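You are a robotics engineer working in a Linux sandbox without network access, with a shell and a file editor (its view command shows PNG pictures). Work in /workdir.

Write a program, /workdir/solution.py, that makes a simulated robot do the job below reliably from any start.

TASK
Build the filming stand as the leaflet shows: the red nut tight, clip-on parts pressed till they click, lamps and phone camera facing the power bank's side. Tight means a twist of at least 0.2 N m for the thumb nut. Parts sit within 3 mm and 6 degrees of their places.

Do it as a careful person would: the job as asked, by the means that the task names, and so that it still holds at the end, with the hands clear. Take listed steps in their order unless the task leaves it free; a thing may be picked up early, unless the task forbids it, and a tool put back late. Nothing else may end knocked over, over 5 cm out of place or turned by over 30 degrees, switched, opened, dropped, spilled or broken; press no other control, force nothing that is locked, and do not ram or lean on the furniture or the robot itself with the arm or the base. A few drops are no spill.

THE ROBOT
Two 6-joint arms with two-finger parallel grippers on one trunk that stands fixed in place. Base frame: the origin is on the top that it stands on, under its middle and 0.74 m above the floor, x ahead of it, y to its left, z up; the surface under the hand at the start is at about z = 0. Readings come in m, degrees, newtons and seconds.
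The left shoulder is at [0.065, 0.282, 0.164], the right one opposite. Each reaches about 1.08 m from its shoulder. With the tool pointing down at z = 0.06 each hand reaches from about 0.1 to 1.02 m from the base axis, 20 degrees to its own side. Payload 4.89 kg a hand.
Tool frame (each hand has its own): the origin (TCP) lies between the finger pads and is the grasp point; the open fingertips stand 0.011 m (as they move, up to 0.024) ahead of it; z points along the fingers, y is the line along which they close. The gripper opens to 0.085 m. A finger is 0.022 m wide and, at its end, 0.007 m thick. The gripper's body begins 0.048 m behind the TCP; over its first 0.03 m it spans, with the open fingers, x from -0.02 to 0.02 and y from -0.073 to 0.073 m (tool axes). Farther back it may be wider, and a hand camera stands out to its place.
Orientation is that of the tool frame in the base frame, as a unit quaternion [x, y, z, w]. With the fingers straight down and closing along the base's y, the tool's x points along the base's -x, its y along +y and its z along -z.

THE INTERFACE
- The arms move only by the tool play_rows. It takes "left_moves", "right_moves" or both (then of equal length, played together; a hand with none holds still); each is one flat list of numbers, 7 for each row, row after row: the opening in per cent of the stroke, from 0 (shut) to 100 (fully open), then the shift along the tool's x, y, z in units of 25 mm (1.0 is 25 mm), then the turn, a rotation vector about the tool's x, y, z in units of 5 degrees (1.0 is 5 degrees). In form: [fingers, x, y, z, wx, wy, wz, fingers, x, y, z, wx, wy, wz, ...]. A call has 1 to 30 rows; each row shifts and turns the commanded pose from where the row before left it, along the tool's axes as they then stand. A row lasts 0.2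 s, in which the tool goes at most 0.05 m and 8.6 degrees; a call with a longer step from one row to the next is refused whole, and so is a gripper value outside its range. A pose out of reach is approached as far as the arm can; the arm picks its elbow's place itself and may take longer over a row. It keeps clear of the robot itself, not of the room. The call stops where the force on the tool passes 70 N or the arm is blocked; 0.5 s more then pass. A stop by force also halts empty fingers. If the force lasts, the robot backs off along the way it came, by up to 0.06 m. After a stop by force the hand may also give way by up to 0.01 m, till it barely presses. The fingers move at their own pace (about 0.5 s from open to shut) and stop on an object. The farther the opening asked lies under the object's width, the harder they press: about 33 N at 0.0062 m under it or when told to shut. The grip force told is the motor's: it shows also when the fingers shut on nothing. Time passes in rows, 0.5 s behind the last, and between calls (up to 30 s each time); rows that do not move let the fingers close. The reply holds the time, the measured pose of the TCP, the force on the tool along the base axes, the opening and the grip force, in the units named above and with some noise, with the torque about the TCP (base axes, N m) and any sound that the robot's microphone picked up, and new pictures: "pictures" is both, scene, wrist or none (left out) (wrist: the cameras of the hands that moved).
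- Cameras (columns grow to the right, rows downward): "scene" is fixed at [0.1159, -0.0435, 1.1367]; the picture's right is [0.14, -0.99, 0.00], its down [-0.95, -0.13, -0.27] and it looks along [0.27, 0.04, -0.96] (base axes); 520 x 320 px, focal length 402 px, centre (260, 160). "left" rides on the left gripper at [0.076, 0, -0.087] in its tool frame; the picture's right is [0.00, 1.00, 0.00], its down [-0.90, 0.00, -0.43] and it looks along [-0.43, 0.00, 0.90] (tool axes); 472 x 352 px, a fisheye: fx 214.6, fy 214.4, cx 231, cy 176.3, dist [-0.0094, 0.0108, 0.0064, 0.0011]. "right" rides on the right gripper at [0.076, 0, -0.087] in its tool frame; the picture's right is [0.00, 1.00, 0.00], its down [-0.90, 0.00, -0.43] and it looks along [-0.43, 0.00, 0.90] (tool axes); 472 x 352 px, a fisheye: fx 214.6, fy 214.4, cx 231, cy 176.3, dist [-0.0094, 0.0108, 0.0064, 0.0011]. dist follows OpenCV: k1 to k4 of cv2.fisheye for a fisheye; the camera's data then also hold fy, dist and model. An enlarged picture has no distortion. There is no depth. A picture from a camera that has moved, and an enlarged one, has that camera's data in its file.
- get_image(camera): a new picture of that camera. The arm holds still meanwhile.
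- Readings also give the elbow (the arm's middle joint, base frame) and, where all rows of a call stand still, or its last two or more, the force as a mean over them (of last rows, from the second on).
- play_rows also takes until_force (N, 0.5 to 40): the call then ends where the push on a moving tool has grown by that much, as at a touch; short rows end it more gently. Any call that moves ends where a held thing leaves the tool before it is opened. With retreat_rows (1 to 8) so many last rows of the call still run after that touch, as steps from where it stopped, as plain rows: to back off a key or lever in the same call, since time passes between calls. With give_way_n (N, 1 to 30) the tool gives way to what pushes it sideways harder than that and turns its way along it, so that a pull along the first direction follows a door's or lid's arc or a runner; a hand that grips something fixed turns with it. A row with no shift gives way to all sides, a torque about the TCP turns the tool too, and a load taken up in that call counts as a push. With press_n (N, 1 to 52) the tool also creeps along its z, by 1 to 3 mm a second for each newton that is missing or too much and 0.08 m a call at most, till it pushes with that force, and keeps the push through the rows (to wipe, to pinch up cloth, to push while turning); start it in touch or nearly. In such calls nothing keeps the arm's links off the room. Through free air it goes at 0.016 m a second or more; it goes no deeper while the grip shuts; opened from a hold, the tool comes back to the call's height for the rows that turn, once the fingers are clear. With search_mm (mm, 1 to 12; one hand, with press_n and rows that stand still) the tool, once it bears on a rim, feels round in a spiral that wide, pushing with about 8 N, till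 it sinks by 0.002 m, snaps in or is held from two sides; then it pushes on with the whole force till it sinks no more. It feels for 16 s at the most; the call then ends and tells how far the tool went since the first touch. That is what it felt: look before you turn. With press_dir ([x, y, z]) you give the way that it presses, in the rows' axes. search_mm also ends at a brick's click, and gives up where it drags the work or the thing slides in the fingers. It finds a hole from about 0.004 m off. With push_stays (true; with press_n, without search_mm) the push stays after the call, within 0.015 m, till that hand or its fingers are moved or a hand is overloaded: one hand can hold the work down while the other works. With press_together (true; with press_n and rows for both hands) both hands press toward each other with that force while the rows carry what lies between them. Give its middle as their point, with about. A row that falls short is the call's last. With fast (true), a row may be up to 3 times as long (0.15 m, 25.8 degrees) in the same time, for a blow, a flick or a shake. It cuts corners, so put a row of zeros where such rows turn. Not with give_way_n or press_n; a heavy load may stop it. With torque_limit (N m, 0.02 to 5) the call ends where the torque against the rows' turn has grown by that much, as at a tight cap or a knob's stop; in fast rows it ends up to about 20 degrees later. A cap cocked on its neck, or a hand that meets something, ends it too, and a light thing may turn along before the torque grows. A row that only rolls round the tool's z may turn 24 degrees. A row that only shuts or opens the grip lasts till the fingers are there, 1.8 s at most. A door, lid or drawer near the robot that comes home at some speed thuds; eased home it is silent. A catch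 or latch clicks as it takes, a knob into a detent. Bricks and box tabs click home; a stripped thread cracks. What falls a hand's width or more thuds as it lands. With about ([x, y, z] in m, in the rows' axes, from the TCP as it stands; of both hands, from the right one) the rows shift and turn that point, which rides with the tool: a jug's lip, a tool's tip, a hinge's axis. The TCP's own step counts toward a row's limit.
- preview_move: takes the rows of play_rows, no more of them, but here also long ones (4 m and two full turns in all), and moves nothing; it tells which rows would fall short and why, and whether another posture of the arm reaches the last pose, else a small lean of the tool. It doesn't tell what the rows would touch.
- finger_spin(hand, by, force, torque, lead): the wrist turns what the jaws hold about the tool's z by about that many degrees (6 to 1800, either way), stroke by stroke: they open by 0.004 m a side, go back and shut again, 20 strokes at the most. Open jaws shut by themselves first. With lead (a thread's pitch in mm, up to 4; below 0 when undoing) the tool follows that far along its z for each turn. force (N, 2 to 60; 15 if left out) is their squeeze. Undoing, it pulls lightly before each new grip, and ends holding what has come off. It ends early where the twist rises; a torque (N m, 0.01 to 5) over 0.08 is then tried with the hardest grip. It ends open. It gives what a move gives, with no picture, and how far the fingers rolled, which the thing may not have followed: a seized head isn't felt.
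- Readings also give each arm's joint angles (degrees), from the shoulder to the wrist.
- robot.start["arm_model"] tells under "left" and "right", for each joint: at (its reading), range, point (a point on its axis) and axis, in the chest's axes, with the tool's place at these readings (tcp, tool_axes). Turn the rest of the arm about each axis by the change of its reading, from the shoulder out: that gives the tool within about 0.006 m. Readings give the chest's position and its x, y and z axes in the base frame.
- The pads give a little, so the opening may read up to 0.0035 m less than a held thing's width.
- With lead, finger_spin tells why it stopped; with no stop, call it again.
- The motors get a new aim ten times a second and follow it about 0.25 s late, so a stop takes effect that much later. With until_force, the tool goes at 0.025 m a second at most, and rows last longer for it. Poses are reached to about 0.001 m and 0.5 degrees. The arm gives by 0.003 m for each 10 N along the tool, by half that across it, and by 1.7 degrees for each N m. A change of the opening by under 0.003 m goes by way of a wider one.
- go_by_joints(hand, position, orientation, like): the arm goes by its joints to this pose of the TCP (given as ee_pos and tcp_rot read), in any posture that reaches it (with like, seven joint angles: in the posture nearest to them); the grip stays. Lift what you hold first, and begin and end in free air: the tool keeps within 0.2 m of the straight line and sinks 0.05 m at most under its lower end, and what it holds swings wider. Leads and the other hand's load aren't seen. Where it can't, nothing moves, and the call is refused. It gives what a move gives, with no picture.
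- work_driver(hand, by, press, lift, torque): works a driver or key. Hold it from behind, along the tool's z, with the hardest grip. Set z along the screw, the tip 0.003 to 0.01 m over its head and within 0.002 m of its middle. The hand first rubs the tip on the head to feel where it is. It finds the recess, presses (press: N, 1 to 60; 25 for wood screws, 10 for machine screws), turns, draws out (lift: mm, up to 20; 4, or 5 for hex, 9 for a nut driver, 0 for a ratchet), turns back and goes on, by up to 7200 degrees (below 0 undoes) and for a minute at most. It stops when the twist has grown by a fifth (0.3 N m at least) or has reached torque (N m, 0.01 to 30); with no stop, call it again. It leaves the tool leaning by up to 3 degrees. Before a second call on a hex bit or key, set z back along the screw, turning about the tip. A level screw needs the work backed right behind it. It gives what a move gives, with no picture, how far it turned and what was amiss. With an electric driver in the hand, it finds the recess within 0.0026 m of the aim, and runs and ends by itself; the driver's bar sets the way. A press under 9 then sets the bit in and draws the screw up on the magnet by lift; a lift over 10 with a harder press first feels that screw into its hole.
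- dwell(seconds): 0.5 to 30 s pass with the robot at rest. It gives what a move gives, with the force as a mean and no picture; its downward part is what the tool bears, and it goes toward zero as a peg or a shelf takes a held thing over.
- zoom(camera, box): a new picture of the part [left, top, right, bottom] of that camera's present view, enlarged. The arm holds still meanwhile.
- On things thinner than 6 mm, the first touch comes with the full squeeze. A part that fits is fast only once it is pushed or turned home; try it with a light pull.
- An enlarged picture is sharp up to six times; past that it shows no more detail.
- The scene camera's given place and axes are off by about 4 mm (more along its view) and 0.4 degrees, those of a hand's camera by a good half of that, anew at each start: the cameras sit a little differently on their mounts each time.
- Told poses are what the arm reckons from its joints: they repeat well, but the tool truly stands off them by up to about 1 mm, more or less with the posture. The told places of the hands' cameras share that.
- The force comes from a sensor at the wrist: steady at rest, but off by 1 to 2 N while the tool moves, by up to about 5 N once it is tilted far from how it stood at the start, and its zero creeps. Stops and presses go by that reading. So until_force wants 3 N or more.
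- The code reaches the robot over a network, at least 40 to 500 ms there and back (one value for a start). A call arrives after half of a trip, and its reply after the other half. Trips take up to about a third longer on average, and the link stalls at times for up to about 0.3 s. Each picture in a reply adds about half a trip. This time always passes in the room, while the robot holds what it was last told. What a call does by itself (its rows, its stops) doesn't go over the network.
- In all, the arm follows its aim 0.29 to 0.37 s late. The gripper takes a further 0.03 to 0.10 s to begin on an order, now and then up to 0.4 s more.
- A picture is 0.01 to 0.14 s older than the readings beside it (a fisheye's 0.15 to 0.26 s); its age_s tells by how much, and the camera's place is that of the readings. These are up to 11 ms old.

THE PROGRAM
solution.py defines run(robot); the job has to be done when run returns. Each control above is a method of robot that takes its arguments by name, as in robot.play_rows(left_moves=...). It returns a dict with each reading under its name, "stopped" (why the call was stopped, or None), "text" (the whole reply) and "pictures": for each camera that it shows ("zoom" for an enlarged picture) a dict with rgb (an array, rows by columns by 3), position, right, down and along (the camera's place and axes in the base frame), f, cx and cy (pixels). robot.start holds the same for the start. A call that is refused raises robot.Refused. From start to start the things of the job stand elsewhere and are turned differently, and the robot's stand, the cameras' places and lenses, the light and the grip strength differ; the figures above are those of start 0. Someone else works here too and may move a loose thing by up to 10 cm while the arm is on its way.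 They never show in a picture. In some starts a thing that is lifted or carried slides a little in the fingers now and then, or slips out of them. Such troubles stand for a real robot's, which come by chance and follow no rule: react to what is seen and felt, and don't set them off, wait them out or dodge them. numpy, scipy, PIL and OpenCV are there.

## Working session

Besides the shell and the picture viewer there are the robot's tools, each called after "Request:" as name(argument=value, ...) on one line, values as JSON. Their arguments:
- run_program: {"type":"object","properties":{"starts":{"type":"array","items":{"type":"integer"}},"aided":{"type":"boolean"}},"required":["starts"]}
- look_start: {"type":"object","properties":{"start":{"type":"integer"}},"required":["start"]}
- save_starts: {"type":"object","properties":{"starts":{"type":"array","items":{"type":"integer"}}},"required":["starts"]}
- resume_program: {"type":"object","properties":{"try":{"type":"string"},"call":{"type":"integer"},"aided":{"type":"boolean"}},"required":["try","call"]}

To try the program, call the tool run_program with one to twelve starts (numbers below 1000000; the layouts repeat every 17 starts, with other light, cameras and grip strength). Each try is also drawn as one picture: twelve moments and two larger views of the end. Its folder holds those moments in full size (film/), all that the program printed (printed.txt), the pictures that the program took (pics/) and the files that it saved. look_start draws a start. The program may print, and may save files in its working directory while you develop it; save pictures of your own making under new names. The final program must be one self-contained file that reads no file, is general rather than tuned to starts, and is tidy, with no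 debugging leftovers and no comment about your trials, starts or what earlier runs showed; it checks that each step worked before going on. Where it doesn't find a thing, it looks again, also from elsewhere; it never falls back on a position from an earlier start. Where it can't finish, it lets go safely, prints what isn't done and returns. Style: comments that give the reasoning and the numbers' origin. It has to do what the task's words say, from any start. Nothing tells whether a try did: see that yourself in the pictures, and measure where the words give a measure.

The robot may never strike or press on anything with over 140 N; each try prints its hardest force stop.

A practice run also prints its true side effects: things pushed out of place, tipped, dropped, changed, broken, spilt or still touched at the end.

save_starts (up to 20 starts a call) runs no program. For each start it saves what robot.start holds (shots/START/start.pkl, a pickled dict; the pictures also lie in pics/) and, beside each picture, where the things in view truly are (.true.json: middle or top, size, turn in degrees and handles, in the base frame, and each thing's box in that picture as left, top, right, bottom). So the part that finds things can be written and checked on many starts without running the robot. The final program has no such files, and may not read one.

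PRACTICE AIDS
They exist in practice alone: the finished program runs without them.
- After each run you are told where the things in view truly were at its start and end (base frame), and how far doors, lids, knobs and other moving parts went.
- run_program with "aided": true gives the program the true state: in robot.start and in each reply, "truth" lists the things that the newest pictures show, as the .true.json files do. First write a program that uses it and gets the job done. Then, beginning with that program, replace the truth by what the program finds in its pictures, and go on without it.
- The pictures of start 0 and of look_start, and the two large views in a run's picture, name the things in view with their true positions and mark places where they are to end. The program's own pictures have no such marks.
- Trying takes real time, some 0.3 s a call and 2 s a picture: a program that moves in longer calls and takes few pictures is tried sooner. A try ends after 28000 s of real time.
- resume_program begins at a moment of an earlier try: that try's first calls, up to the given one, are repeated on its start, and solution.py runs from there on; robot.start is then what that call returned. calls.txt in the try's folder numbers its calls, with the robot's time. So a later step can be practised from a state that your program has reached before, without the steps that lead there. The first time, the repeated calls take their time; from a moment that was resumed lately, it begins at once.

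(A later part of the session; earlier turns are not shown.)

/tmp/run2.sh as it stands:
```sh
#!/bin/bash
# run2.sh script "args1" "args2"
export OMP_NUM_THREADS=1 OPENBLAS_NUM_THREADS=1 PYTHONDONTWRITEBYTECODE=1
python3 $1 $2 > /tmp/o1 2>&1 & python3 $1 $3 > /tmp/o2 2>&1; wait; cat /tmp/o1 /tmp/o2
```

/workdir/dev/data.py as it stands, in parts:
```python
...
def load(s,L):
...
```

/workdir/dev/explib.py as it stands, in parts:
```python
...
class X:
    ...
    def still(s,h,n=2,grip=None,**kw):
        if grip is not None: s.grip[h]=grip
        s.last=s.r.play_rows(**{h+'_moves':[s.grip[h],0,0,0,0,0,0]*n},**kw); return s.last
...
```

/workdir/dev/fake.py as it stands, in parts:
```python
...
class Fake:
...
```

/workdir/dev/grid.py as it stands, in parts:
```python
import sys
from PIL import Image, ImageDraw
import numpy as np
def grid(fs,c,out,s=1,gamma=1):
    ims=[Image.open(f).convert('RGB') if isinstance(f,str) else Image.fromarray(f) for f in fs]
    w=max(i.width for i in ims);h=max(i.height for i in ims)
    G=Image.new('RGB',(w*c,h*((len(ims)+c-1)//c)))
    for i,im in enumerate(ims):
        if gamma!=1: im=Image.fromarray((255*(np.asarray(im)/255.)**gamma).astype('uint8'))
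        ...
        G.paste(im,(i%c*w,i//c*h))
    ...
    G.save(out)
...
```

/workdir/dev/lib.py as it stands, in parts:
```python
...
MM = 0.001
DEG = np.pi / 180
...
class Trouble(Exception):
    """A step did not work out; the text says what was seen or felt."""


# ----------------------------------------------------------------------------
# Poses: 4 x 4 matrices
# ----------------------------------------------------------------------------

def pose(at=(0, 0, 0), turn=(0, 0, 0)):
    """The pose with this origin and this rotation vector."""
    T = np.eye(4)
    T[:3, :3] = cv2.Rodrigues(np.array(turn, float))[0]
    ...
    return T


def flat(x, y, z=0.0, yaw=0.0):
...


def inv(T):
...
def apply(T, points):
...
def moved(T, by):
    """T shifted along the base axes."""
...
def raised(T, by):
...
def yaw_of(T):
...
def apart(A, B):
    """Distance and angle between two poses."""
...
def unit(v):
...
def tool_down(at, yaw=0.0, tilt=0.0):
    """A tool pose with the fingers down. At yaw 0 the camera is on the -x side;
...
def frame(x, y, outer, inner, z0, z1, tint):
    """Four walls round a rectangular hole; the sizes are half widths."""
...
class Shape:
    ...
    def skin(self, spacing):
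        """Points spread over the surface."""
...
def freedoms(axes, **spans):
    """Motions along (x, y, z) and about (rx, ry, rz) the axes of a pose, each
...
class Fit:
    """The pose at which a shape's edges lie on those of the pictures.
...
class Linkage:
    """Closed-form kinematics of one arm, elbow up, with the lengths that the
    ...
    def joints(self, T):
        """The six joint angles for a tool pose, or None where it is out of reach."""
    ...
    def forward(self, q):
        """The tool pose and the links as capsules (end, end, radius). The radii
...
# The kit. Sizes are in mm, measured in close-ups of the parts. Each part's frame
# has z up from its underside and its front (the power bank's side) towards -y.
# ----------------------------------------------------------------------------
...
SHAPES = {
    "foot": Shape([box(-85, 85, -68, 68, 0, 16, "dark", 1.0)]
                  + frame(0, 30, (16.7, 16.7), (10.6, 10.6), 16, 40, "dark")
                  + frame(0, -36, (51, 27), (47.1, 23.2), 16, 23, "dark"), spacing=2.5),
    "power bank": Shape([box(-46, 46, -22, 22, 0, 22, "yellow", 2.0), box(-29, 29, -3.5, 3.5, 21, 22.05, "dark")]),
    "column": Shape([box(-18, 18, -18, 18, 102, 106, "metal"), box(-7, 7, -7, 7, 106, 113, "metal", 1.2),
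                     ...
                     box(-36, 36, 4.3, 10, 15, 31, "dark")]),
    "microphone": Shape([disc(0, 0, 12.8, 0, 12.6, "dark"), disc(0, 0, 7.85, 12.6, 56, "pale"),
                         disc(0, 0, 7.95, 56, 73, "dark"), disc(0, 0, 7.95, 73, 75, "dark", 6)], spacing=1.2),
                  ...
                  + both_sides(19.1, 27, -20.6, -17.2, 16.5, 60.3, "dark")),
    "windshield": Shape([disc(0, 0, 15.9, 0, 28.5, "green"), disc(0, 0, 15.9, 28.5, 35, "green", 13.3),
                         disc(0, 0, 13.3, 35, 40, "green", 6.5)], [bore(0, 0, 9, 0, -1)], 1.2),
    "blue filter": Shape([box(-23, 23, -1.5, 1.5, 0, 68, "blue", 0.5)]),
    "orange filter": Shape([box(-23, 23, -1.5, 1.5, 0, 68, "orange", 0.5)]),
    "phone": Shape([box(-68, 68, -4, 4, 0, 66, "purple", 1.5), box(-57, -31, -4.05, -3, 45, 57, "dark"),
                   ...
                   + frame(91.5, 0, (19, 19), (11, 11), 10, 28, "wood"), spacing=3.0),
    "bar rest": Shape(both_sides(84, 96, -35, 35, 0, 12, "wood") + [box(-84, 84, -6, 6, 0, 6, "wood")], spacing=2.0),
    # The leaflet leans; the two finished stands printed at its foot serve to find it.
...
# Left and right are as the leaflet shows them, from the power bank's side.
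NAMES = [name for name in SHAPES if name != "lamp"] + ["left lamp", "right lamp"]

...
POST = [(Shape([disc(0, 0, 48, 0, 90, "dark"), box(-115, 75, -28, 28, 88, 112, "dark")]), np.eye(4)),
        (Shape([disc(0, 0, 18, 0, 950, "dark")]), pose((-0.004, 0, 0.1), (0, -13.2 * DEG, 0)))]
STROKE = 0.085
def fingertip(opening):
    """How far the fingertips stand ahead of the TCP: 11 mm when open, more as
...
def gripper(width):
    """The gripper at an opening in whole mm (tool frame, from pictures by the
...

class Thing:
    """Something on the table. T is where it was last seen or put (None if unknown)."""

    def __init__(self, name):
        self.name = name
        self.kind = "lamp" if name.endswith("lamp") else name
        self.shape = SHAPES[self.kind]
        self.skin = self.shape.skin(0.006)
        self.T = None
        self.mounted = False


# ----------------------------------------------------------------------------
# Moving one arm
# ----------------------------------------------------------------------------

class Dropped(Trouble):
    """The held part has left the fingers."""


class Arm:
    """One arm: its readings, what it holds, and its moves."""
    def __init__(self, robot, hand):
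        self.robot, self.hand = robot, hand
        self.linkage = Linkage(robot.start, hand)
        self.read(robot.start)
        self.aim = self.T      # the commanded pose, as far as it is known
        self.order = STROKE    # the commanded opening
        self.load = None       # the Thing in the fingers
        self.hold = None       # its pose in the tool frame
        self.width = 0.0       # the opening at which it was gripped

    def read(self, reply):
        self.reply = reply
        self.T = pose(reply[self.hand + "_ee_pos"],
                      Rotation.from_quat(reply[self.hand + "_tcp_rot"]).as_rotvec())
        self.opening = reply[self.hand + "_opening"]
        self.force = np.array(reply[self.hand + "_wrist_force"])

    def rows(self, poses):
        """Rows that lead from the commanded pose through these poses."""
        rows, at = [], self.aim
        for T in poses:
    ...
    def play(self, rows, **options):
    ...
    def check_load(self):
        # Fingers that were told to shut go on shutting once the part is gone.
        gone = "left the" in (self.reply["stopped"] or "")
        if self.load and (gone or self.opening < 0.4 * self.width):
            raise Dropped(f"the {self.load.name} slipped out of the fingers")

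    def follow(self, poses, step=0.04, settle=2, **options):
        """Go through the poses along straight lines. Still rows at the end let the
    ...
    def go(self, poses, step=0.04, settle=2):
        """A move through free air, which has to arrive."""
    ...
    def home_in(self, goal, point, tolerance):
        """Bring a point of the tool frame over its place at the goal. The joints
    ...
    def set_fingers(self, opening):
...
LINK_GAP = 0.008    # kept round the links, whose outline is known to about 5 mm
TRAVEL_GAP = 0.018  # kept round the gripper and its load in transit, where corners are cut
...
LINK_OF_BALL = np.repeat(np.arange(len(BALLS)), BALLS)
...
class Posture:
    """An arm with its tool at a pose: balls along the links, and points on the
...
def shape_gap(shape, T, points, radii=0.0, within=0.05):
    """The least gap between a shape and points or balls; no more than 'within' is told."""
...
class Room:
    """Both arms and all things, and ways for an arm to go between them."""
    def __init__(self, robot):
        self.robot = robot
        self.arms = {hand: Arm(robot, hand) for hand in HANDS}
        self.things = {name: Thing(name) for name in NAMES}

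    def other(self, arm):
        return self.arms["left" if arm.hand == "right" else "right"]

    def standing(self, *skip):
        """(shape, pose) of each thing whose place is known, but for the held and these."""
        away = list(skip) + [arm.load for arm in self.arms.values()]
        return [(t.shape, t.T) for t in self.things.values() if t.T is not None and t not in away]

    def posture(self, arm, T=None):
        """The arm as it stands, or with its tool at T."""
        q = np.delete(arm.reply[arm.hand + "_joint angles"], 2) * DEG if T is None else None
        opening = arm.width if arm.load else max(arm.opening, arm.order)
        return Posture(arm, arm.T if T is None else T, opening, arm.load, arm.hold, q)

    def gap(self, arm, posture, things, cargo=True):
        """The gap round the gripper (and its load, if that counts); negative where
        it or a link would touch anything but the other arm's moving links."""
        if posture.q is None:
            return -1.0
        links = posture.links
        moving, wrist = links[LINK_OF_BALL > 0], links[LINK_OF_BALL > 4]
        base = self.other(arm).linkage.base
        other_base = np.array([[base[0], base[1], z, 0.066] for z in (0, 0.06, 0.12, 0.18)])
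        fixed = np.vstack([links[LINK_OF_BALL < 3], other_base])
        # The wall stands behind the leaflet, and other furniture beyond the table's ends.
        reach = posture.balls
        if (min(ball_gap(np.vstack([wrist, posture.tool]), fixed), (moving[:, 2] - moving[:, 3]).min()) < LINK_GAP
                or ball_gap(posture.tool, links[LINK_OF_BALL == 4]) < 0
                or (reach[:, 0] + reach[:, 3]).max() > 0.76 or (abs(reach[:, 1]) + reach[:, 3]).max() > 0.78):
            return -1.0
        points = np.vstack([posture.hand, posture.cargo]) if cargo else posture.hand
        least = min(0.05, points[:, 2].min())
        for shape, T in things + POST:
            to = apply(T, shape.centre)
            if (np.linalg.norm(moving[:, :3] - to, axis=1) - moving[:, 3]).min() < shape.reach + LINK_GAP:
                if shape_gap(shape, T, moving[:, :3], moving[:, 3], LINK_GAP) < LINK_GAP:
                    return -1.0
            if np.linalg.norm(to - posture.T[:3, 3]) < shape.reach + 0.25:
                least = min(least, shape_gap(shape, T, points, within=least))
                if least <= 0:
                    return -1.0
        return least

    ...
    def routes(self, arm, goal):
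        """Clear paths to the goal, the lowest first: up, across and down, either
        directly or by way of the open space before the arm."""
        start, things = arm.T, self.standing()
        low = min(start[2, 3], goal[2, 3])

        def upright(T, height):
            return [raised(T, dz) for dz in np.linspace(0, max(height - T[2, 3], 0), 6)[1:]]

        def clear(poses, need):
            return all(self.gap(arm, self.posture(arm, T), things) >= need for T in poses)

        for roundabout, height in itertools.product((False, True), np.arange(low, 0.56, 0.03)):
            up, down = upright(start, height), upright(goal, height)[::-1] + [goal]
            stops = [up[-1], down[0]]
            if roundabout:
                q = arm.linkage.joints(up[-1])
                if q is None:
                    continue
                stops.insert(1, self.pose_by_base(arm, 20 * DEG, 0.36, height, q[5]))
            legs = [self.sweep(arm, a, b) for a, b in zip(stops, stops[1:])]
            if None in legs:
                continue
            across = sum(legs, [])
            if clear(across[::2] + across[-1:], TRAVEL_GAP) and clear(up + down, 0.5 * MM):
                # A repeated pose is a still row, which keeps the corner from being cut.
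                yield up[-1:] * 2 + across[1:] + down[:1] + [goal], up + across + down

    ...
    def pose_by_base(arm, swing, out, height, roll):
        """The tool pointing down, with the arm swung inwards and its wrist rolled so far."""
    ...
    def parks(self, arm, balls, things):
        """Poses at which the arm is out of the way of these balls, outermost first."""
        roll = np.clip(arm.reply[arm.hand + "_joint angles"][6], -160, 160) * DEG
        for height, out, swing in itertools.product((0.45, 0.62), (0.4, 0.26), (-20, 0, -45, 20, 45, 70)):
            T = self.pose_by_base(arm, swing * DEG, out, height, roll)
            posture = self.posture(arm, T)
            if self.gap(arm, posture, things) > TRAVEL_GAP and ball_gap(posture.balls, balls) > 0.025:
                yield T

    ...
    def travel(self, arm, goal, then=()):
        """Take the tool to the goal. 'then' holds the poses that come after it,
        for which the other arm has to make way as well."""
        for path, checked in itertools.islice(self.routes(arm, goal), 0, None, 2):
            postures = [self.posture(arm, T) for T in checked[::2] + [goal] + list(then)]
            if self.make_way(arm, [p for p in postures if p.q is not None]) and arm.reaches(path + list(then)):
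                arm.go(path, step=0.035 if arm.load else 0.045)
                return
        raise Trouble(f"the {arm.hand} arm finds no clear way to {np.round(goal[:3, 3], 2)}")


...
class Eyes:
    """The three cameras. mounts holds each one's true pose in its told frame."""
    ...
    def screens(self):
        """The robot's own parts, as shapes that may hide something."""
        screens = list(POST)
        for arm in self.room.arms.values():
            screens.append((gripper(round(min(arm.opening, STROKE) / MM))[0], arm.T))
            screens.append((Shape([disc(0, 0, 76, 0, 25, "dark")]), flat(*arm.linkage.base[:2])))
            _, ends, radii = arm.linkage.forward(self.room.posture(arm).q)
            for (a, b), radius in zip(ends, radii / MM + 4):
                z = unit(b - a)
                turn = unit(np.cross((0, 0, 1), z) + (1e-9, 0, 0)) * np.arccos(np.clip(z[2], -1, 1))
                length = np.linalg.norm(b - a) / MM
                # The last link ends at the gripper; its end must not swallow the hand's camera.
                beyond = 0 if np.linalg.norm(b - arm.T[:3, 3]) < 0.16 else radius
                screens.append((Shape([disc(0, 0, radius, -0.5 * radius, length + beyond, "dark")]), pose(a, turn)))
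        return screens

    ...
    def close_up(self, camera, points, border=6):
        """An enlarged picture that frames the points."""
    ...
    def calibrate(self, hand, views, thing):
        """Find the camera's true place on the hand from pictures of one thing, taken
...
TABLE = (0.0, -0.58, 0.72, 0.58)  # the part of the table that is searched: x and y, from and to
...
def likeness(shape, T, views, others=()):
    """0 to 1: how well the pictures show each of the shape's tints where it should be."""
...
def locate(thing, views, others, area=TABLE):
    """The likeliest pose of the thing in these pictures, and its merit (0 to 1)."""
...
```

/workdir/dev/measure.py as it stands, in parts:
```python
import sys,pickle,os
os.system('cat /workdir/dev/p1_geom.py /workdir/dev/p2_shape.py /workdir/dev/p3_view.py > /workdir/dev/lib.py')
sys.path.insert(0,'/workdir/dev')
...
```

```bash
cd /workdir && python3 - <<'E'
import pickle
s=pickle.load(open('shots/0/start.pkl','rb'))
print(s['arm_model']['left']['range'], s['arm_model']['right']['range'])
print([k for k in s])
E
cat runs/005_start3/calls.txt | head -20; grep -n "press\|click\|sound" -r runs/00*/printed.txt | head; cat dev/explib.py | head -50; ls runs/005_start3
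```

```text
[[-170.0, 170.0], [-95.0, 112.0], [0.0, 0.0], [2.0, 164.0], [-66.0, 273.0], [-170.0, 170.0], [-175.0, 175.0]] [[-170.0, 170.0], [-95.0, 112.0], [0.0, 0.0], [2.0, 164.0], [-66.0, 273.0], [-170.0, 170.0], [-175.0, 175.0]]
['stopped', 'text', 't', 'left_ee_pos', 'left_tcp_rot', 'left_wrist_force', 'left_torque', 'left_opening', 'left_grip_force', 'left_joint angles', 'left_elbow', 'right_ee_pos', 'right_tcp_rot', 'right_wrist_force', 'right_torque', 'right_opening', 'right_grip_force', 'right_joint angles', 'right_elbow', 'chest position', 'chest axes', 'pictures', 'arm_model']
1 2.5 s play_rows
2 3.9 s play_rows
3 6.3 s play_rows
4 7.2 s play_rows
5 7.4 s zoom
6 9.8 s play_rows
7 10.8 s play_rows
8 10.9 s zoom
9 13.3 s play_rows
10 14.2 s play_rows
11 14.4 s zoom
12 16.7 s play_rows
13 17.7 s play_rows
14 17.9 s zoom
15 20.3 s play_rows
16 21.7 s play_rows
17 22.7 s play_rows
18 22.8 s zoom
19 25.4 s play_rows
20 26.3 s play_rows
import numpy as np, pickle
from scipy.spatial.transform import Rotation as Rot
from PIL import Image
def Rz(a):
    c,s=np.cos(a),np.sin(a); return np.array([[c,-s,0],[s,c,0],[0,0,1.]])
DOWN=np.diag([-1.,1,-1])
def down(yaw_deg,tilt=0):
    # tilt>0: fingers swing away from the camera side (camera looks flatter)
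    return Rz(np.radians(yaw_deg))@DOWN@Rot.from_rotvec([0,-np.radians(tilt),0]).as_matrix()
class X:
    def __init__(s,robot):
        s.r=robot; s.last=robot.start; s.grip={'left':100,'right':100}
    def pose(s,h):
        return np.array(s.last[h+'_ee_pos']),Rot.from_quat(s.last[h+'_tcp_rot']).as_matrix()
    def move(s,h,p,R=None,grip=None,step=0.045,**kw):
        if grip is not None: s.grip[h]=grip
        p0,R0=s.pose(h)
        if R is None: R=R0
        p=np.array(p,float)
        rv=Rot.from_matrix(R0.T@R).as_rotvec()
        n=int(max(1,np.ceil(np.linalg.norm(p-p0)/step),np.ceil(np.degrees(np.linalg.norm(rv))/8)))
        rows=[]
        for k in range(n):
            Rk=R0@Rot.from_rotvec(rv*k/n).as_matrix()
            rows.append([s.grip[h],*(Rk.T@(p-p0)/n/0.025),*(np.degrees(rv)/n/5)])
        for i in range(0,n,30):
            s.last=s.r.play_rows(**{h+'_moves':[float(v) for r in rows[i:i+30] for v in r]},**kw)
            if s.last['stopped']: print('STOP',s.last['stopped']); break
        return s.last
    def still(s,h,n=2,grip=None,**kw):
        if grip is not None: s.grip[h]=grip
        s.last=s.r.play_rows(**{h+'_moves':[s.grip[h],0,0,0,0,0,0]*n},**kw); return s.last
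    def view(s,h,target,yaw,tilt,dist):
        R=down(yaw,tilt)
        p=np.array(target)-R@(np.array([0.076,0,-0.087])+dist*np.array([-0.43,0,0.903]))
        s.move(h,p,R); 
        return p
    def zoom(s,h,k,name,c=(231,176)):
        w,hh=472/k,352/k
        r=s.r.zoom(camera=h,box=[int(c[0]-w/2),int(c[1]-hh/2),int(c[0]+w/2),int(c[1]+hh/2)])
        pickle.dump(r,open(name+'.pkl','wb')); Image.fromarray(r['pictures']['zoom']['rgb']).save(name+'.png')
        return r
calls.txt
cradle_0.pkl
cradle_0.png
cradle_1.pkl
cradle_1.png
cradle_2.pkl
cradle_2.png
cradle_3.pkl
cradle_3.png
film
film.png
grip_a.pkl
grip_a.png
grip_b.pkl
grip_b.png
grip_c.pkl
grip_c.png
grip_d.pkl
grip_d.png
held_cradle.pkl
held_cradle.png
held_lamp.pkl
held_lamp.png
held_mic.pkl
held_mic.png
held_wind.pkl
held_wind.png
own_c.pkl
own_c.png
pics
post_0.pkl
post_0.png
post_1.pkl
post_1.png
printed.txt
solution.py
under2_cradle.pkl
under2_cradle.png
under2_lamp.pkl
under2_lamp.png
under2_mic.pkl
under2_mic.png
under2_wind.pkl
under2_wind.png
under_cradle.pkl
under_cradle.png
under_lamp.pkl
under_lamp.png
under_mic.pkl
under_mic.png
under_wind.pkl
under_wind.png
wind_0.pkl
wind_0.png
wind_1.pkl
wind_1.png
```

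```bash
cd /workdir/dev && python3 - <<'E'
import re
s=open('p5_parts.py').read()
s=s.replace('''class Thing:
    """Something on the table. T is where it was last seen or put (None if unknown)."""

    def __init__(self, name):
        self.name = name
        self.kind = "lamp" if name.endswith("lamp") else name
        self.shape = SHAPES[self.kind]
        self.skin = self.shape.skin(0.006)
        self.T = None
        self.mounted = False
''','''class Thing:
    """Something on the table. T is where it was last seen or put (None if unknown),
    host the thing that it is mounted on."""

    def __init__(self, name):
        self.name = name
        self.kind = "lamp" if name.endswith("lamp") else name
        self.shape = SHAPES[self.kind]
        self.skin = self.shape.skin(0.006)
        self.T = self.host = None

    @property
    def points(self):
        return apply(self.T, self.skin)

    @property
    def centre(self):
        return apply(self.T, self.shape.centre)
''')
open('p5_parts.py','w').write(s)

s=open('p6_arm.py').read()
s=s.replace('''        self.linkage = Linkage(robot.start, hand)
        self.read(robot.start)
        self.aim = self.T      # the commanded pose, as far as it is known
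        self.order = STROKE    # the commanded opening
        self.load = None       # the Thing in the fingers
        self.hold = None       # its pose in the tool frame
        self.width = 0.0       # the opening at which it was gripped
''','''        self.linkage = Linkage(robot.start, hand)
        self.order = STROKE    # the commanded opening
        self.load = None       # the Thing in the fingers
        self.hold = None       # its pose in the tool frame
        self.width = 0.0       # the opening at which it was gripped
        self.read(robot.start)
        self.aim = self.T      # the commanded pose, as far as it is known
''')
s=s.replace('''        self.force = np.array(reply[self.hand + "_wrist_force"])
''','''        self.force = np.array(reply[self.hand + "_wrist_force"])
        self.q = np.delete(reply[self.hand + "_joint angles"], 2) * DEG
        if self.load:
            self.load.T = self.T @ self.hold
''')
s=s.replace('''        if self.load and (gone or self.opening < 0.4 * self.width):
            raise''','''        if self.load and (gone or self.opening < max(self.width - 0.004, 0.4 * self.width)):
            self.aim = self.T
            raise''')
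s=s.replace('''        if far:
            self.aim = self.T
        return None
''','''        if far:
            self.come_to_rest()
            self.aim = self.T
        return None

    def come_to_rest(self):
        """Wait till the arm, which creeps up to its aim for a second or so, stands still."""
        for _ in range(4):
            before = self.T
            self.play(self.rows([self.aim]))
            if apart(before, self.T)[0] < 0.3 * MM:
                return
''')
s=s.replace('''        q = np.delete(arm.reply[arm.hand + "_joint angles"], 2) * DEG if T is None else None
        opening = arm.width if arm.load else max(arm.opening, arm.order)
        return Posture(arm, arm.T if T is None else T, opening, arm.load, arm.hold, q)
''','''        opening = arm.width if arm.load else max(arm.opening, arm.order)
        if T is None:
            return Posture(arm, arm.T, opening, arm.load, arm.hold, arm.q)
        return Posture(arm, T, opening, arm.load, arm.hold)
''')
s=s.replace('''        self.things = {name: Thing(name) for name in NAMES}
''','''        self.things = {name: Thing(name) for name in NAMES}
        # The shoulders hang low enough to sweep the column over, so they swing no
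        # farther out than they stood until it has been looked for.
        self.least_swing = {arm: arm.q[0] - 2 * DEG for arm in self.arms.values()}
''')
s=s.replace('''    def standing(self, *skip):
        """(shape, pose) of each thing whose place is known, but for the held and these."""
        away = list(skip) + [arm.load for arm in self.arms.values()]
        return [(t.shape, t.T) for t in self.things.values() if t.T is not None and t not in away]
''','''    def around(self, *skip):
        """(shape, pose) of each thing whose place is known, but for these."""
        return [(t.shape, t.T) for t in self.things.values() if t.T is not None and t not in skip]

    def standing(self, *skip):
        return self.around(*skip, *(arm.load for arm in self.arms.values()))

    def shift(self, thing, T):
        """Note a thing's new pose; what is mounted on it goes with it."""
        for other in self.things.values():
            if other.host is thing:
                self.shift(other, T @ inv(thing.T) @ other.T)
        thing.T = T
''')
s=s.replace('''        if posture.q is None:
            return -1.0
        links = posture.links
''','''        if posture.q is None or posture.q[0] < self.least_swing.get(arm, -np.pi):
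            return -1.0
        links = posture.links
''')
s=s.replace('''        for shape, T in things + POST:
            to = apply(T, shape.centre)
            if (np.linalg.norm(moving[:, :3] - to, axis=1) - moving[:, 3]).min() < shape.reach + LINK_GAP:
                if shape_gap(shape, T, moving[:, :3], moving[:, 3], LINK_GAP) < LINK_GAP:
                    return -1.0
''','''        # The shoulder touches things about 2 cm before its housing seems to.
        radii = moving[:, 3] + 0.022 * (LINK_OF_BALL[LINK_OF_BALL > 0] == 1)
        for shape, T in things + POST:
            to = apply(T, shape.centre)
            if (np.linalg.norm(moving[:, :3] - to, axis=1) - radii).min() < shape.reach + LINK_GAP:
                need = LINK_GAP if shape.high[2] + T[2, 3] > 0.085 else 0.0
                if shape_gap(shape, T, moving[:, :3], radii, LINK_GAP) < need:
                    return -1.0
''')
s=s.replace('''        roll = np.clip(arm.reply[arm.hand + "_joint angles"][6], -160, 160) * DEG
''','''        roll = np.clip(arm.q[5], -160 * DEG, 160 * DEG)
''')
s=s.replace('''        low = min(start[2, 3], goal[2, 3])

''','''        # Someone may have moved a loose part, so the way leads over all of them (78 mm at most).
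        lowest = [np.vstack([p.hand, p.cargo])[:, 2].min() for p in (self.posture(arm), self.posture(arm, goal)) if p.q is not None]
        low = max(start[2, 3] + 0.09 - lowest[0], goal[2, 3] + 0.09 - lowest[-1])
        if apart(start, goal)[0] < 0.04:
            low = min(start[2, 3], goal[2, 3])

''')
open('p6_arm.py','w').write(s)
s=open('p7_eyes.py').read()
s=s.replace("arm.linkage.forward(self.room.posture(arm).q)","arm.linkage.forward(arm.q)")
open('p7_eyes.py','w').write(s)
E
cat > build.sh <<'E'
#!/bin/bash
# build.sh [extra.py]: lib.py = parts; solution.py = parts + extra
cd /workdir; cat dev/p[0-9]_*.py dev/q[0-9]_*.py > dev/lib.py; cat dev/lib.py "$@" > solution.py
E
python3 - <<'E'
import sys; sys.path.insert(0,'/workdir/dev')
import pickle,numpy as np
from PIL import Image
import grid
grid.grid([f'/workdir/runs/005_start3/{n}.png' for n in ('held_cradle','held_lamp','held_mic','held_wind','under_cradle','under_lamp','under_mic','under_wind')],4,'/tmp/g.png',0.6,0.6)
E
```

```text
(no output)
```

View /tmp/g.png

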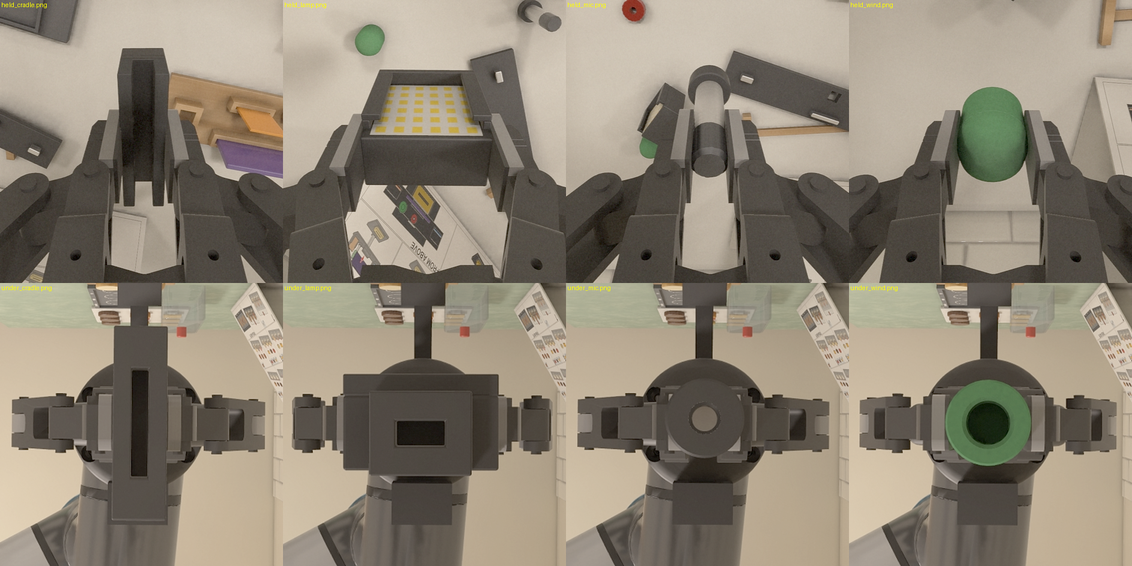

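```bash
cd /workdir/dev && cat > p9_scout.py <<'E'
# ----------------------------------------------------------------------------
# Looking for things and measuring them
# ----------------------------------------------------------------------------

FOUND = 0.24  # the merit from which a find counts: true ones get 0.3 to 0.8, look-alikes under 0.2
# Large things first, since what they hide and what they explain helps with the small ones
SEARCH_ORDER = ("bar", "block", "bar rest", "left lamp", "right lamp", "cradle", "microphone", "power bank",
                "nut", "windshield", "phone", "blue filter", "orange filter", "column")
# Six patches that cover the table, each small enough for one undistorted picture
TILES = [np.array([(x + a * 0.18, y + b * 0.2, 0.03) for a in (-1, 0, 1) for b in (-1, 0, 1)])
         for x in (0.19, 0.53) for y in (-0.37, 0, 0.37)]


class Scout:
    """Keeps the room's things where the hand cameras show them."""

    def __init__(self, room):
        self.room, self.eyes = room, Eyes(room)

    @staticmethod
    def lookout(at):
        """A tool pose there whose camera faces the middle of the table."""
        return tool_down(at, 0, np.arctan2(0.38 - at[0], 0.55) - 10 * DEG)

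    def overview(self):
        """Pictures of the table: by each hand of its own side, and by both of the whole."""
        room, views = self.room, []
        homes = {arm: self.lookout(room.pose_by_base(arm, arm.q[0], 0.42, 0.44, 0)[:3, 3]) for arm in room.arms.values()}
        for arm, home in homes.items():
            arm.go([raised(arm.T, max(0, 0.40 - arm.T[2, 3])), home])
        for arm in homes:
            views += [self.eyes.close_up(arm.hand, tile, 0) for tile in TILES if tile[4, 1] * arm.linkage.base[1] >= 0]
        for arm, spot in zip(homes, ((0.28, 0.04, 0.42), (0.49, -0.02, 0.44))):
            room.travel(arm, self.lookout(spot))
            views += [self.eyes.close_up(arm.hand, tile, 0) for tile in TILES]
            room.travel(arm, homes[arm])
        return views

    def survey(self):
        room, views = self.room, self.overview()
        foot, column = room.things["foot"], room.things["column"]
        for thing in (room.things["leaflet"], foot, column):
            self.spot(thing, views)
        if column.T is not None:
            room.least_swing = {}
        if foot.T is None:
            self.find(foot)
        for arm in room.arms.values():
            turned_views = []
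            for yaw in (0, 100, -100, 180, 50, -50, 140, -140):
                T = tool_down(foot.T[:3, 3] + (0, 0, 0.19), yaw * DEG) @ pose((-0.04, 0, 0))
                if len(turned_views) < 3 and self.visit(arm, T):
                    turned_views.append(self.eyes.close_up(arm.hand, foot.points))
            self.eyes.calibrate(arm.hand, [v for v in views if v.camera == arm.hand] + turned_views, foot)
        for name in SEARCH_ORDER:
            self.spot(room.things[name], views)
        room.least_swing = {}

    def visit(self, arm, T):
        """Go to a place to look from, if there is a clear way."""
        if self.room.gap(arm, self.room.posture(arm, T), self.room.standing()) < TRAVEL_GAP:
            return False
        try:
            self.room.travel(arm, T)
        except NoWay:
            return False
        return True

    def spot(self, thing, views, area=TABLE):
        merit, T = locate(thing, views, self.room.around(thing), area)
        thing.T = T if merit >= FOUND else None
        return thing.T is not None

    def find(self, thing):
        raise Trouble(f"the {thing.name} is not to be seen")

    def measure(self, arm, thing, points=None, **spans):
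        """Fit a thing, within these spans of its noted pose, to a new close-up.
        Returns the fit, with merit 0 if the picture shows something else there."""
        view = self.eyes.close_up(arm.hand, thing.points if points is None else points)
        others = self.room.around(thing)
        axes = arm.T @ pose(apply(arm.hold, thing.shape.centre)) if thing is arm.load else flat(*thing.centre, yaw_of(thing.T))
        fit = Fit(thing.shape, thing.T, [view], freedoms(axes, **spans), others)
        fit.merit = fit.score * likeness(thing.shape, fit.T, [view], others)
        return fit


E
cat > q1_plan.py <<'E'
# ----------------------------------------------------------------------------
# Choosing a hand and a grip
# ----------------------------------------------------------------------------

# For each part, the best first: the direction of the closing line (0: along the part's y),
# the width there and the place (x, y, the fingers' lowest height) of the grip, in mm. The
# heights leave 2 mm or more over the rim, rail or walls that stand round the mounted part.
GRIPS = {
    "power bank": [(0, 44, (0, 0, 9))],
    "column": [(0, 36, (0, 0, 94)), (0, 20, (0, 0, 60))],
    "bar": [(0, 56, (0, 0, 1.5))],
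    "nut": [(0, 26.6, (0, 0, 4.5))],
    "microphone": [(0, 16, (0, 0, 42))],
    "cradle": [(0, 20, (0, 0, 8))],
    "lamp": [(90, 54, (0, 0, 38)), (0, 26, (0, 0, 44))],
    "windshield": [(0, 32, (0, 0, 8))],
    "blue filter": [(0, 3, (0, 0, 53))],
    "orange filter": [(0, 3, (0, 0, 53))],
    "phone": [(0, 8, (0, 0, 36))],
}
# In how many turns about its z a part is the same; the round ones are tried every 30 degrees.
TURNS = {"power bank": 2, "column": 4, "nut": 12, "microphone": 12, "cradle": 2, "windshield": 12,
         "blue filter": 2, "orange filter": 2}
SPARE = 0.012     # by how much the open fingers are wider than the part: ten times a close look's error
STAND_OFF = 0.07  # this far behind the grip, the hand's camera looks straight at the part


class Grip:
    """A way to hold a part: G is the tool's pose in the part's frame."""

    def __init__(self, heading, width, place, tilt, cost):
        self.width, self.tilt, self.cost = width * MM, tilt, cost
        self.open = self.width + SPARE
        # The grip's place is 8 mm up the pads; tilted, their 11 mm wide corner hangs lowest.
        middle = (np.array(place) + (0, 0, 8 * np.cos(tilt) + 11 * abs(np.sin(tilt)))) * MM
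        self.G = tool_down(middle, heading * DEG, tilt) @ pose((0, 0, 8 * MM - fingertip(self.width)))


@functools.cache
def grips(kind):
    """All grips at which nothing but the pads touches the part, the plainest first."""
    flips = (0,) if kind in TURNS else (0, 180)
    tried = [Grip(heading + flip, width, place, tilt * DEG, rank + abs(tilt) / 15)
             for rank, (heading, width, place) in enumerate(GRIPS[kind])
             for flip in flips for tilt in range(-90, 91, 15)]
    free = [g for g in tried if shape_gap(SHAPES[kind], inv(g.G), gripper(round(g.width / MM) + 3)[1]) > MM]
    return sorted(free, key=lambda g: g.cost)


def likenesses(thing, T):
    """The poses in which a thing looks and fits as it does at T."""
    count = TURNS.get(thing.kind, 1)
    return [T @ flat(0, 0, 0, 2 * np.pi * k / count) for k in range(count)]


def backed(T, by):
    return T @ pose((0, 0, -by))


def access(room, arm, thing, T, grip, lift):
    """The least gap round the hand when it comes to the thing at T (or leaves it)
    along the fingers, and when it lifts it (or lowers it) by so much."""
    at, others = T @ grip.G, room.standing(thing)
    least = 0.01
    stages = [(backed(at, d), grip.open, others + [(thing.shape, T)]) for d in (0, STAND_OFF, 0.015, 0.04)]
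    stages += [(raised(at, h), grip.width, others) for h in (0, lift, lift / 2)]
    for tool, opening, things in stages:
        least = min(least, room.gap(arm, Posture(arm, tool, opening), things))
        if least < 0.8 * MM:
            return -1.0
    return least


def plans(room, thing, source, goal, lift):
    """Ways to take a thing from one pose to another in one grip, the best first:
    (arm, grip, its pose at the source, at the goal), both as the grip counts them."""
    for _, group in itertools.groupby(grips(thing.kind), key=lambda g: g.cost):
        found = []
        for grip, arm in itertools.product(group, room.arms.values()):
            ends = []
            for T, rise in ((source, 0.03), (goal, lift)):
                gaps = [(access(room, arm, thing, S, grip, rise), S) for S in likenesses(thing, T)]
                ends.append([(gap, S, arm.linkage.joints(S @ grip.G)) for gap, S in gaps if gap > 0])
                if not ends[-1]:
                    break
            else:
                for (gap_a, A, qa), (gap_b, B, qb) in itertools.product(*ends):
                    # Room round the fingers counts most, then short turns well within the joints' ranges.
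                    effort = np.abs(qa - qb).max() + abs(qa[5]) / 2 + abs(qb[5]) / 2 + 2 * abs(qa[0]) + abs(qb[0])
                    found.append((effort - (gap_a + gap_b) / MM, arm, grip, A, B))
        yield from (plan[1:] for plan in sorted(found, key=lambda plan: plan[0]))


E
cat > q2_build.py <<'E'
# ----------------------------------------------------------------------------
# Building the stand
# ----------------------------------------------------------------------------

# The leaflet's steps in order: the part, its host, its place on that (mm), how deep the
# two engage (mm), and whether it clips on. Bank and column are one step; the column would
# be in the hand's way.
STEPS = {
    "power bank": ("foot", (0, -36, 16), 7, False),
    "column": ("foot", (0, 30, 16), 24, False),
    "bar": ("column", (0, -14, 106), 22, False),
    "nut": ("bar", (0, 14, 8), 14, False),
    "cradle": ("bar", (0, -17, 8), 10, True),
    "microphone": ("bar", (60, 15, 8), 12, True),
    "left lamp": ("bar", (-122, 2, 8), 10, True),
    "right lamp": ("bar", (122, 2, 8), 10, True),
    "windshield": ("microphone", (0, 0, 45), 30, False),
    "blue filter": ("left lamp", (0, -15.1, 16.5), 50, False),
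    "orange filter": ("right lamp", (0, -15.1, 16.5), 50, False),
    "phone": ("cradle", (0, 0, 15), 16, False),
}


class Builder:
    def __init__(self, robot):
        self.robot, self.room = robot, Room(robot)
        self.scout = Scout(self.room)

    def seat(self, thing):
        host, place, *_ = STEPS[thing.name]
        return self.room.things[host].T @ pose(np.array(place) * MM)

    def pick(self, arm, thing, grip):
        """Look at the thing from close by, grip it and lift it off its place."""
        room = self.room
        arm.set_fingers(grip.open)
        room.travel(arm, backed(thing.T @ grip.G, STAND_OFF), then=[thing.T @ grip.G])
        spans = dict(x=0.006, y=0.006, rz=min(0.006 / thing.shape.reach, 12 * DEG) * (not thing.shape.round.all()) + 1e-6, z=0.0005)
        if thing.kind == "bar":
            spans.update(z=0.003, rx=4 * DEG, ry=1.5 * DEG)
        fit = self.scout.measure(arm, thing, **spans)
        if fit.merit < FOUND:
            raise Trouble(f"the {thing.name} is no longer where it was")
        thing.T = fit.T
        at = thing.T @ grip.G
        arm.home_in(backed(at, 0.04), (0, 0, 0), 0.6 * MM)
        if arm.follow([arm.aim @ inv(arm.T) @ at], until_force=6):
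            arm.go([backed(arm.T, 0.04)])
            raise Trouble(f"the fingers met something on the way to the {thing.name}")
        arm.set_fingers(0)
        arm.come_to_rest()
        if abs(arm.opening - grip.width) > 0.003:
            raise Trouble(f"the fingers closed to {arm.opening / MM:.0f} mm on the {thing.name}")
        arm.load, arm.hold, arm.width = thing, inv(arm.T) @ thing.T, arm.opening
        arm.go([raised(arm.aim, 0.03)], step=0.01)

    def look_in_hand(self, arm):
        fit = self.scout.measure(arm, arm.load, x=0.006, z=0.006, ry=8 * DEG, y=0.001, rx=1 * DEG, rz=1 * DEG)
        return fit

    def offer(self, arm, thing, turn):
        """Bring the held part just over its seat, by a close look at both."""
        room = self.room
        host_name, _, depth, _ = STEPS[thing.name]
        host, depth = room.things[host_name], depth * MM
        at = self.seat(thing) @ turn @ inv(arm.hold)
        # Held back by 25 mm, the part leaves the camera a free view of its seat.
        aside = -0.025 * unit(at[:3, 0] * (1, 1, 0) - at[:3, 2] * (1, 1, 0) * np.sign(at[2, 0]))
        room.travel(arm, moved(at, aside + (0, 0, depth + 0.025)), then=[raised(at, depth), at])
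        fit = self.look_in_hand(arm)
        arm.hold = inv(arm.T) @ fit.T
        thing.T = fit.T
        near = host.points[np.linalg.norm(host.points - self.seat(thing)[:3, 3], axis=1) < 0.08]
        spans = dict(x=0.005, y=0.005, rz=3 * DEG * (not host.shape.round.all()) + 1e-6, z=0.0005)
        fit = self.scout.measure(arm, host, near, **spans)
        if fit.merit < FOUND:
            raise Trouble(f"the {host.name} is not seen")
        room.shift(host, fit.T)
        at = self.seat(thing) @ turn @ inv(arm.hold)
        arm.go([raised(at, depth + 0.025)], step=0.01, settle=1)
        arm.home_in(raised(at, depth + 0.004), arm.hold[:3, 3], 0.25 * MM)
        return at

    def let_go(self, arm, grip):
        arm.load = None
        arm.set_fingers(grip.open)
        arm.go([backed(arm.aim, STAND_OFF)], step=0.015)


E
python3 - <<'E'
s=open('/workdir/dev/p1_geom.py').read()
s=s.replace('''    """A step did not work out; the text says what was seen or felt."""
''','''    """A step did not work out; the text says what was seen or felt."""


class NoWay(Trouble):
    """No clear way was found, and nothing has moved."""


class Dropped(Trouble):
    """The held part has left the fingers."""
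''')
open('/workdir/dev/p1_geom.py','w').write(s)
s=open('/workdir/dev/p6_arm.py').read()
s=s.replace('''class Dropped(Trouble):
    """The held part has left the fingers."""


''','')
s=s.replace('raise Trouble(f"the {arm.hand} arm finds','raise NoWay(f"the {arm.hand} arm finds')
open('/workdir/dev/p6_arm.py','w').write(s)
E
./build.sh && cat > /tmp/plan.py <<'E'
import sys,time; sys.path.insert(0,'/workdir/dev')
import lib as L, fake, numpy as np
from lib import *
ns=dict(vars(L)); exec(open('/workdir/dev/truth.py').read(),ns)
for k in GRIPS: print(k,[(int(g.width*1e3),round(g.tilt/DEG)) for g in grips(k)]) if sys.argv[1]=='0' else 0
for s in map(int,sys.argv[1:]):
    robot=fake.Fake(s,L); b=Builder(robot); room=b.room; room.least_swing={}
    for n,T in ns['true_poses'](robot.start['truth']).items(): room.things[n].T=T
    out=[]; t0=time.time()
    for n,(host,place,depth,clip) in STEPS.items():
        th=room.things[n]
        p=next(plans(room,th,th.T,b.seat(th),depth*MM+0.025),None)
        out.append(f'{n[:6]}:'+('NONE***' if p is None else f'{p[0].hand[0]}{p[1].width*1e3:.0f}'+(f'/{p[1].tilt/DEG:.0f}' if p[1].tilt else '')))
        th.T=b.seat(th); th.host=room.things[host]
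    print(s,f'{time.time()-t0:.0f}s',' '.join(out),flush=True)
E
/tmp/run2.sh /tmp/plan.py "0 1 2 3 4 5 6 7 8" "9 10 11 12 13 14 15 16"
```

```text
power bank [(44, 0), (44, -15), (44, 15), (44, -30), (44, 30), (44, -45), (44, 45), (44, -60), (44, 60)]
column [(36, 0), (36, -15), (36, 15), (36, -30), (36, 30), (36, -45), (36, 45), (36, -60), (36, 60), (36, -75), (36, 75), (36, -90), (36, 90), (20, -75), (20, 75), (20, -90), (20, 90)]
bar [(56, 0), (56, 0), (56, -15), (56, 15), (56, -15), (56, 15), (56, -30), (56, 30), (56, -30), (56, 30), (56, -45), (56, 45), (56, -45), (56, 45), (56, -60), (56, -60)]
nut [(26, 0), (26, -15), (26, 15), (26, -30), (26, 30), (26, -45), (26, 45), (26, -60), (26, 60), (26, -75), (26, 75), (26, -90), (26, 90)]
microphone [(16, 0), (16, -15), (16, 15), (16, -30), (16, 30), (16, -45), (16, 45), (16, -60), (16, 60), (16, -75), (16, 75), (16, -90), (16, 90)]
cradle [(20, 0), (20, -15), (20, 15), (20, -30), (20, 30), (20, -45), (20, 45), (20, -60), (20, 60), (20, -75), (20, 75), (20, -90), (20, 90)]
lamp [(54, 0), (54, 0), (54, -15), (54, 15), (54, -15), (54, 15), (26, 0), (26, 0), (54, -30), (54, 30), (54, -30), (54, 30), (26, -15), (26, 15), (26, -15), (26, 15), (54, -45), (54, 45), (54, -45), (54, 45), (26, -30), (26, 30), (26, -30), (26, 30), (54, -60), (54, 60), (54, -60), (54, 60), (54, -75), (54, 75), (54, -75), (54, 75), (54, -90), (54, 90), (54, -90), (54, 90)]
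windshield [(32, 0), (32, -15), (32, 15), (32, -30), (32, 30), (32, -45), (32, 45), (32, -60), (32, 60), (32, -75), (32, 75), (32, -90), (32, 90)]
blue filter [(3, 0), (3, -15), (3, 15), (3, -30), (3, 30), (3, -45), (3, 45), (3, -60), (3, 60), (3, -75), (3, 75), (3, -90), (3, 90)]
orange filter [(3, 0), (3, -15), (3, 15), (3, -30), (3, 30), (3, -45), (3, 45), (3, -60), (3, 60), (3, -75), (3, 75), (3, -90), (3, 90)]
phone [(8, 0), (8, 0), (8, -15), (8, 15), (8, -15), (8, 15), (8, -30), (8, 30), (8, -30), (8, 30), (8, -45), (8, 45), (8, -45), (8, 45)]
0 2s power :l44 column:l36 bar:r56 nut:r27 cradle:NONE*** microp:r16 left l:l54 right :r54 windsh:l32 blue f:l3 orange:l3 phone:l8
1 2s power :r44 column:l36 bar:r56 nut:r27 cradle:NONE*** microp:r16 left l:r54 right :r54 windsh:l32 blue f:l3 orange:l3 phone:l8
2 2s power :r44/15 column:l36 bar:r56 nut:r27 cradle:NONE*** microp:l16 left l:r54 right :r54 windsh:l32 blue f:l3 orange:l3 phone:l8
3 2s power :r44 column:l36 bar:r56 nut:l27 cradle:NONE*** microp:r16 left l:l54 right :r54 windsh:r32 blue f:l3 orange:l3 phone:l8
4 2s power :l44 column:l36 bar:l56 nut:l27 cradle:NONE*** microp:r16 left l:l54 right :r54 windsh:r32 blue f:l3 orange:l3 phone:l8
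5 2s power :l44 column:l36 bar:r56 nut:l27/-30 cradle:NONE*** microp:r16 left l:r54 right :l54 windsh:r32 blue f:l3 orange:l3 phone:l8
6 2s power :r44 column:l36 bar:r56 nut:r27 cradle:NONE*** microp:r16 left l:l54/15 right :r54 windsh:r32 blue f:l3 orange:l3 phone:l8
7 2s power :l44 column:l36 bar:r56 nut:r27 cradle:NONE*** microp:r16/-15 left l:r54 right :r54 windsh:r32/15 blue f:l3 orange:l3 phone:l8
8 2s power :l44 column:l36 bar:r56 nut:r27 cradle:NONE*** microp:r16 left l:r54 right :r54 windsh:r32 blue f:l3 orange:l3 phone:l8
9 2s power :l44 column:l36 bar:r56 nut:r27 cradle:NONE*** microp:r16 left l:r54 right :r54 windsh:r32 blue f:l3 orange:l3 phone:l8
Traceback (most recent call last):
  File "/tmp/plan.py", line 12, in <module>
    p=next(plans(room,th,th.T,b.seat(th),depth*MM+0.025),None)
  File "/workdir/dev/lib.py", line 1400, in plans
    gaps = [(access(room, arm, thing, S, grip, rise), S) for S in likenesses(thing, T)]
                                                                  ~~~~~~~~~~^^^^^^^^^^
  File "/workdir/dev/lib.py", line 1371, in likenesses
    return [T @ flat(0, 0, 0, 2 * np.pi * k / count) for k in range(count)]
            ~~^~~~~~~~~~~~~~~~~~~~~~~~~~~~~~~~~~~~~~
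ValueError: matmul: Input operand 0 does not have enough dimensions (has 0, gufunc core with signature (n?,k),(k,m?)->(n?,m?) requires 1)
```

```bash
cd /workdir/dev && sed -i 's/"cradle": \[(0, 20, (0, 0, 8))\]/"cradle": [(0, 20, (0, 0, 14))]/' q1_plan.py && python3 - <<'E'
import sys,pickle,json; sys.path.insert(0,'/workdir/dev')
import lib as L, data
out={}
for s in range(17,34):
    room,eyes,views,truth=data.load(s,L)
    out[s%17]=truth
    print(s%17,[n for n in L.NAMES if n not in truth],end='; ')
pickle.dump(out,open('/workdir/dev/layouts.pkl','wb'))
E
sed -i "s/for n,T in ns\['true_poses'\](robot.start\['truth'\]).items()/for n,T in pickle.load(open('\/workdir\/dev\/layouts.pkl','rb'))[s].items()/; s/import sys,time/import sys,time,pickle/" /tmp/plan.py; ./build.sh; /tmp/run2.sh /tmp/plan.py "1 2 3 4 5 6 7 8 0" "9 10 11 12 13 14 15 16"
```

```text
0 []; 1 []; 2 []; 3 []; 4 []; 5 []; 6 []; 7 []; 8 []; 9 []; 10 ['microphone']; 11 []; 12 []; 13 []; 14 []; 15 []; 16 []; 1 2s power :r44 column:l36 bar:r56 nut:r27 cradle:l20 microp:r16 left l:r54 right :r54 windsh:l32 blue f:l3 orange:l3 phone:l8
2 1s power :r44/15 column:l36 bar:r56 nut:r27 cradle:r20 microp:l16 left l:r54 right :r54 windsh:l32 blue f:l3 orange:l3 phone:l8
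3 2s power :r44 column:l36 bar:r56 nut:l27 cradle:l20/-15 microp:r16 left l:l54 right :r54 windsh:r32 blue f:l3 orange:l3 phone:l8
4 2s power :l44 column:l36 bar:l56 nut:l27 cradle:r20/30 microp:r16 left l:l54 right :r54 windsh:r32 blue f:l3 orange:l3 phone:l8
5 2s power :l44 column:l36 bar:r56 nut:l27/-30 cradle:l20 microp:r16 left l:r54 right :l54 windsh:r32 blue f:l3 orange:l3 phone:l8
6 2s power :r44 column:l36 bar:r56 nut:r27 cradle:l20 microp:r16 left l:l54/15 right :r54 windsh:r32 blue f:l3 orange:l3 phone:l8
7 2s power :l44 column:l36 bar:r56 nut:r27 cradle:r20 microp:r16/-15 left l:r54 right :r54 windsh:r32/15 blue f:l3 orange:l3 phone:l8
8 2s power :l44 column:l36 bar:r56 nut:r27 cradle:r20 microp:r16 left l:r54 right :r54 windsh:r32 blue f:l3 orange:l3 phone:l8
0 2s power :l44 column:l36 bar:r56 nut:r27 cradle:r20 microp:r16 left l:l54 right :r54 windsh:l32 blue f:l3 orange:l3 phone:l8
9 2s power :l44 column:l36 bar:r56 nut:r27 cradle:r20/15 microp:r16 left l:r54 right :r54 windsh:r32 blue f:l3 orange:l3 phone:l8
Traceback (most recent call last):
  File "/tmp/plan.py", line 12, in <module>
    p=next(plans(room,th,th.T,b.seat(th),depth*MM+0.025),None)
  File "/workdir/dev/lib.py", line 1400, in plans
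    gaps = [(access(room, arm, thing, S, grip, rise), S) for S in likenesses(thing, T)]
                                                                  ~~~~~~~~~~^^^^^^^^^^
  File "/workdir/dev/lib.py", line 1371, in likenesses
    return [T @ flat(0, 0, 0, 2 * np.pi * k / count) for k in range(count)]
            ~~^~~~~~~~~~~~~~~~~~~~~~~~~~~~~~~~~~~~~~
ValueError: matmul: Input operand 0 does not have enough dimensions (has 0, gufunc core with signature (n?,k),(k,m?)->(n?,m?) requires 1)
```

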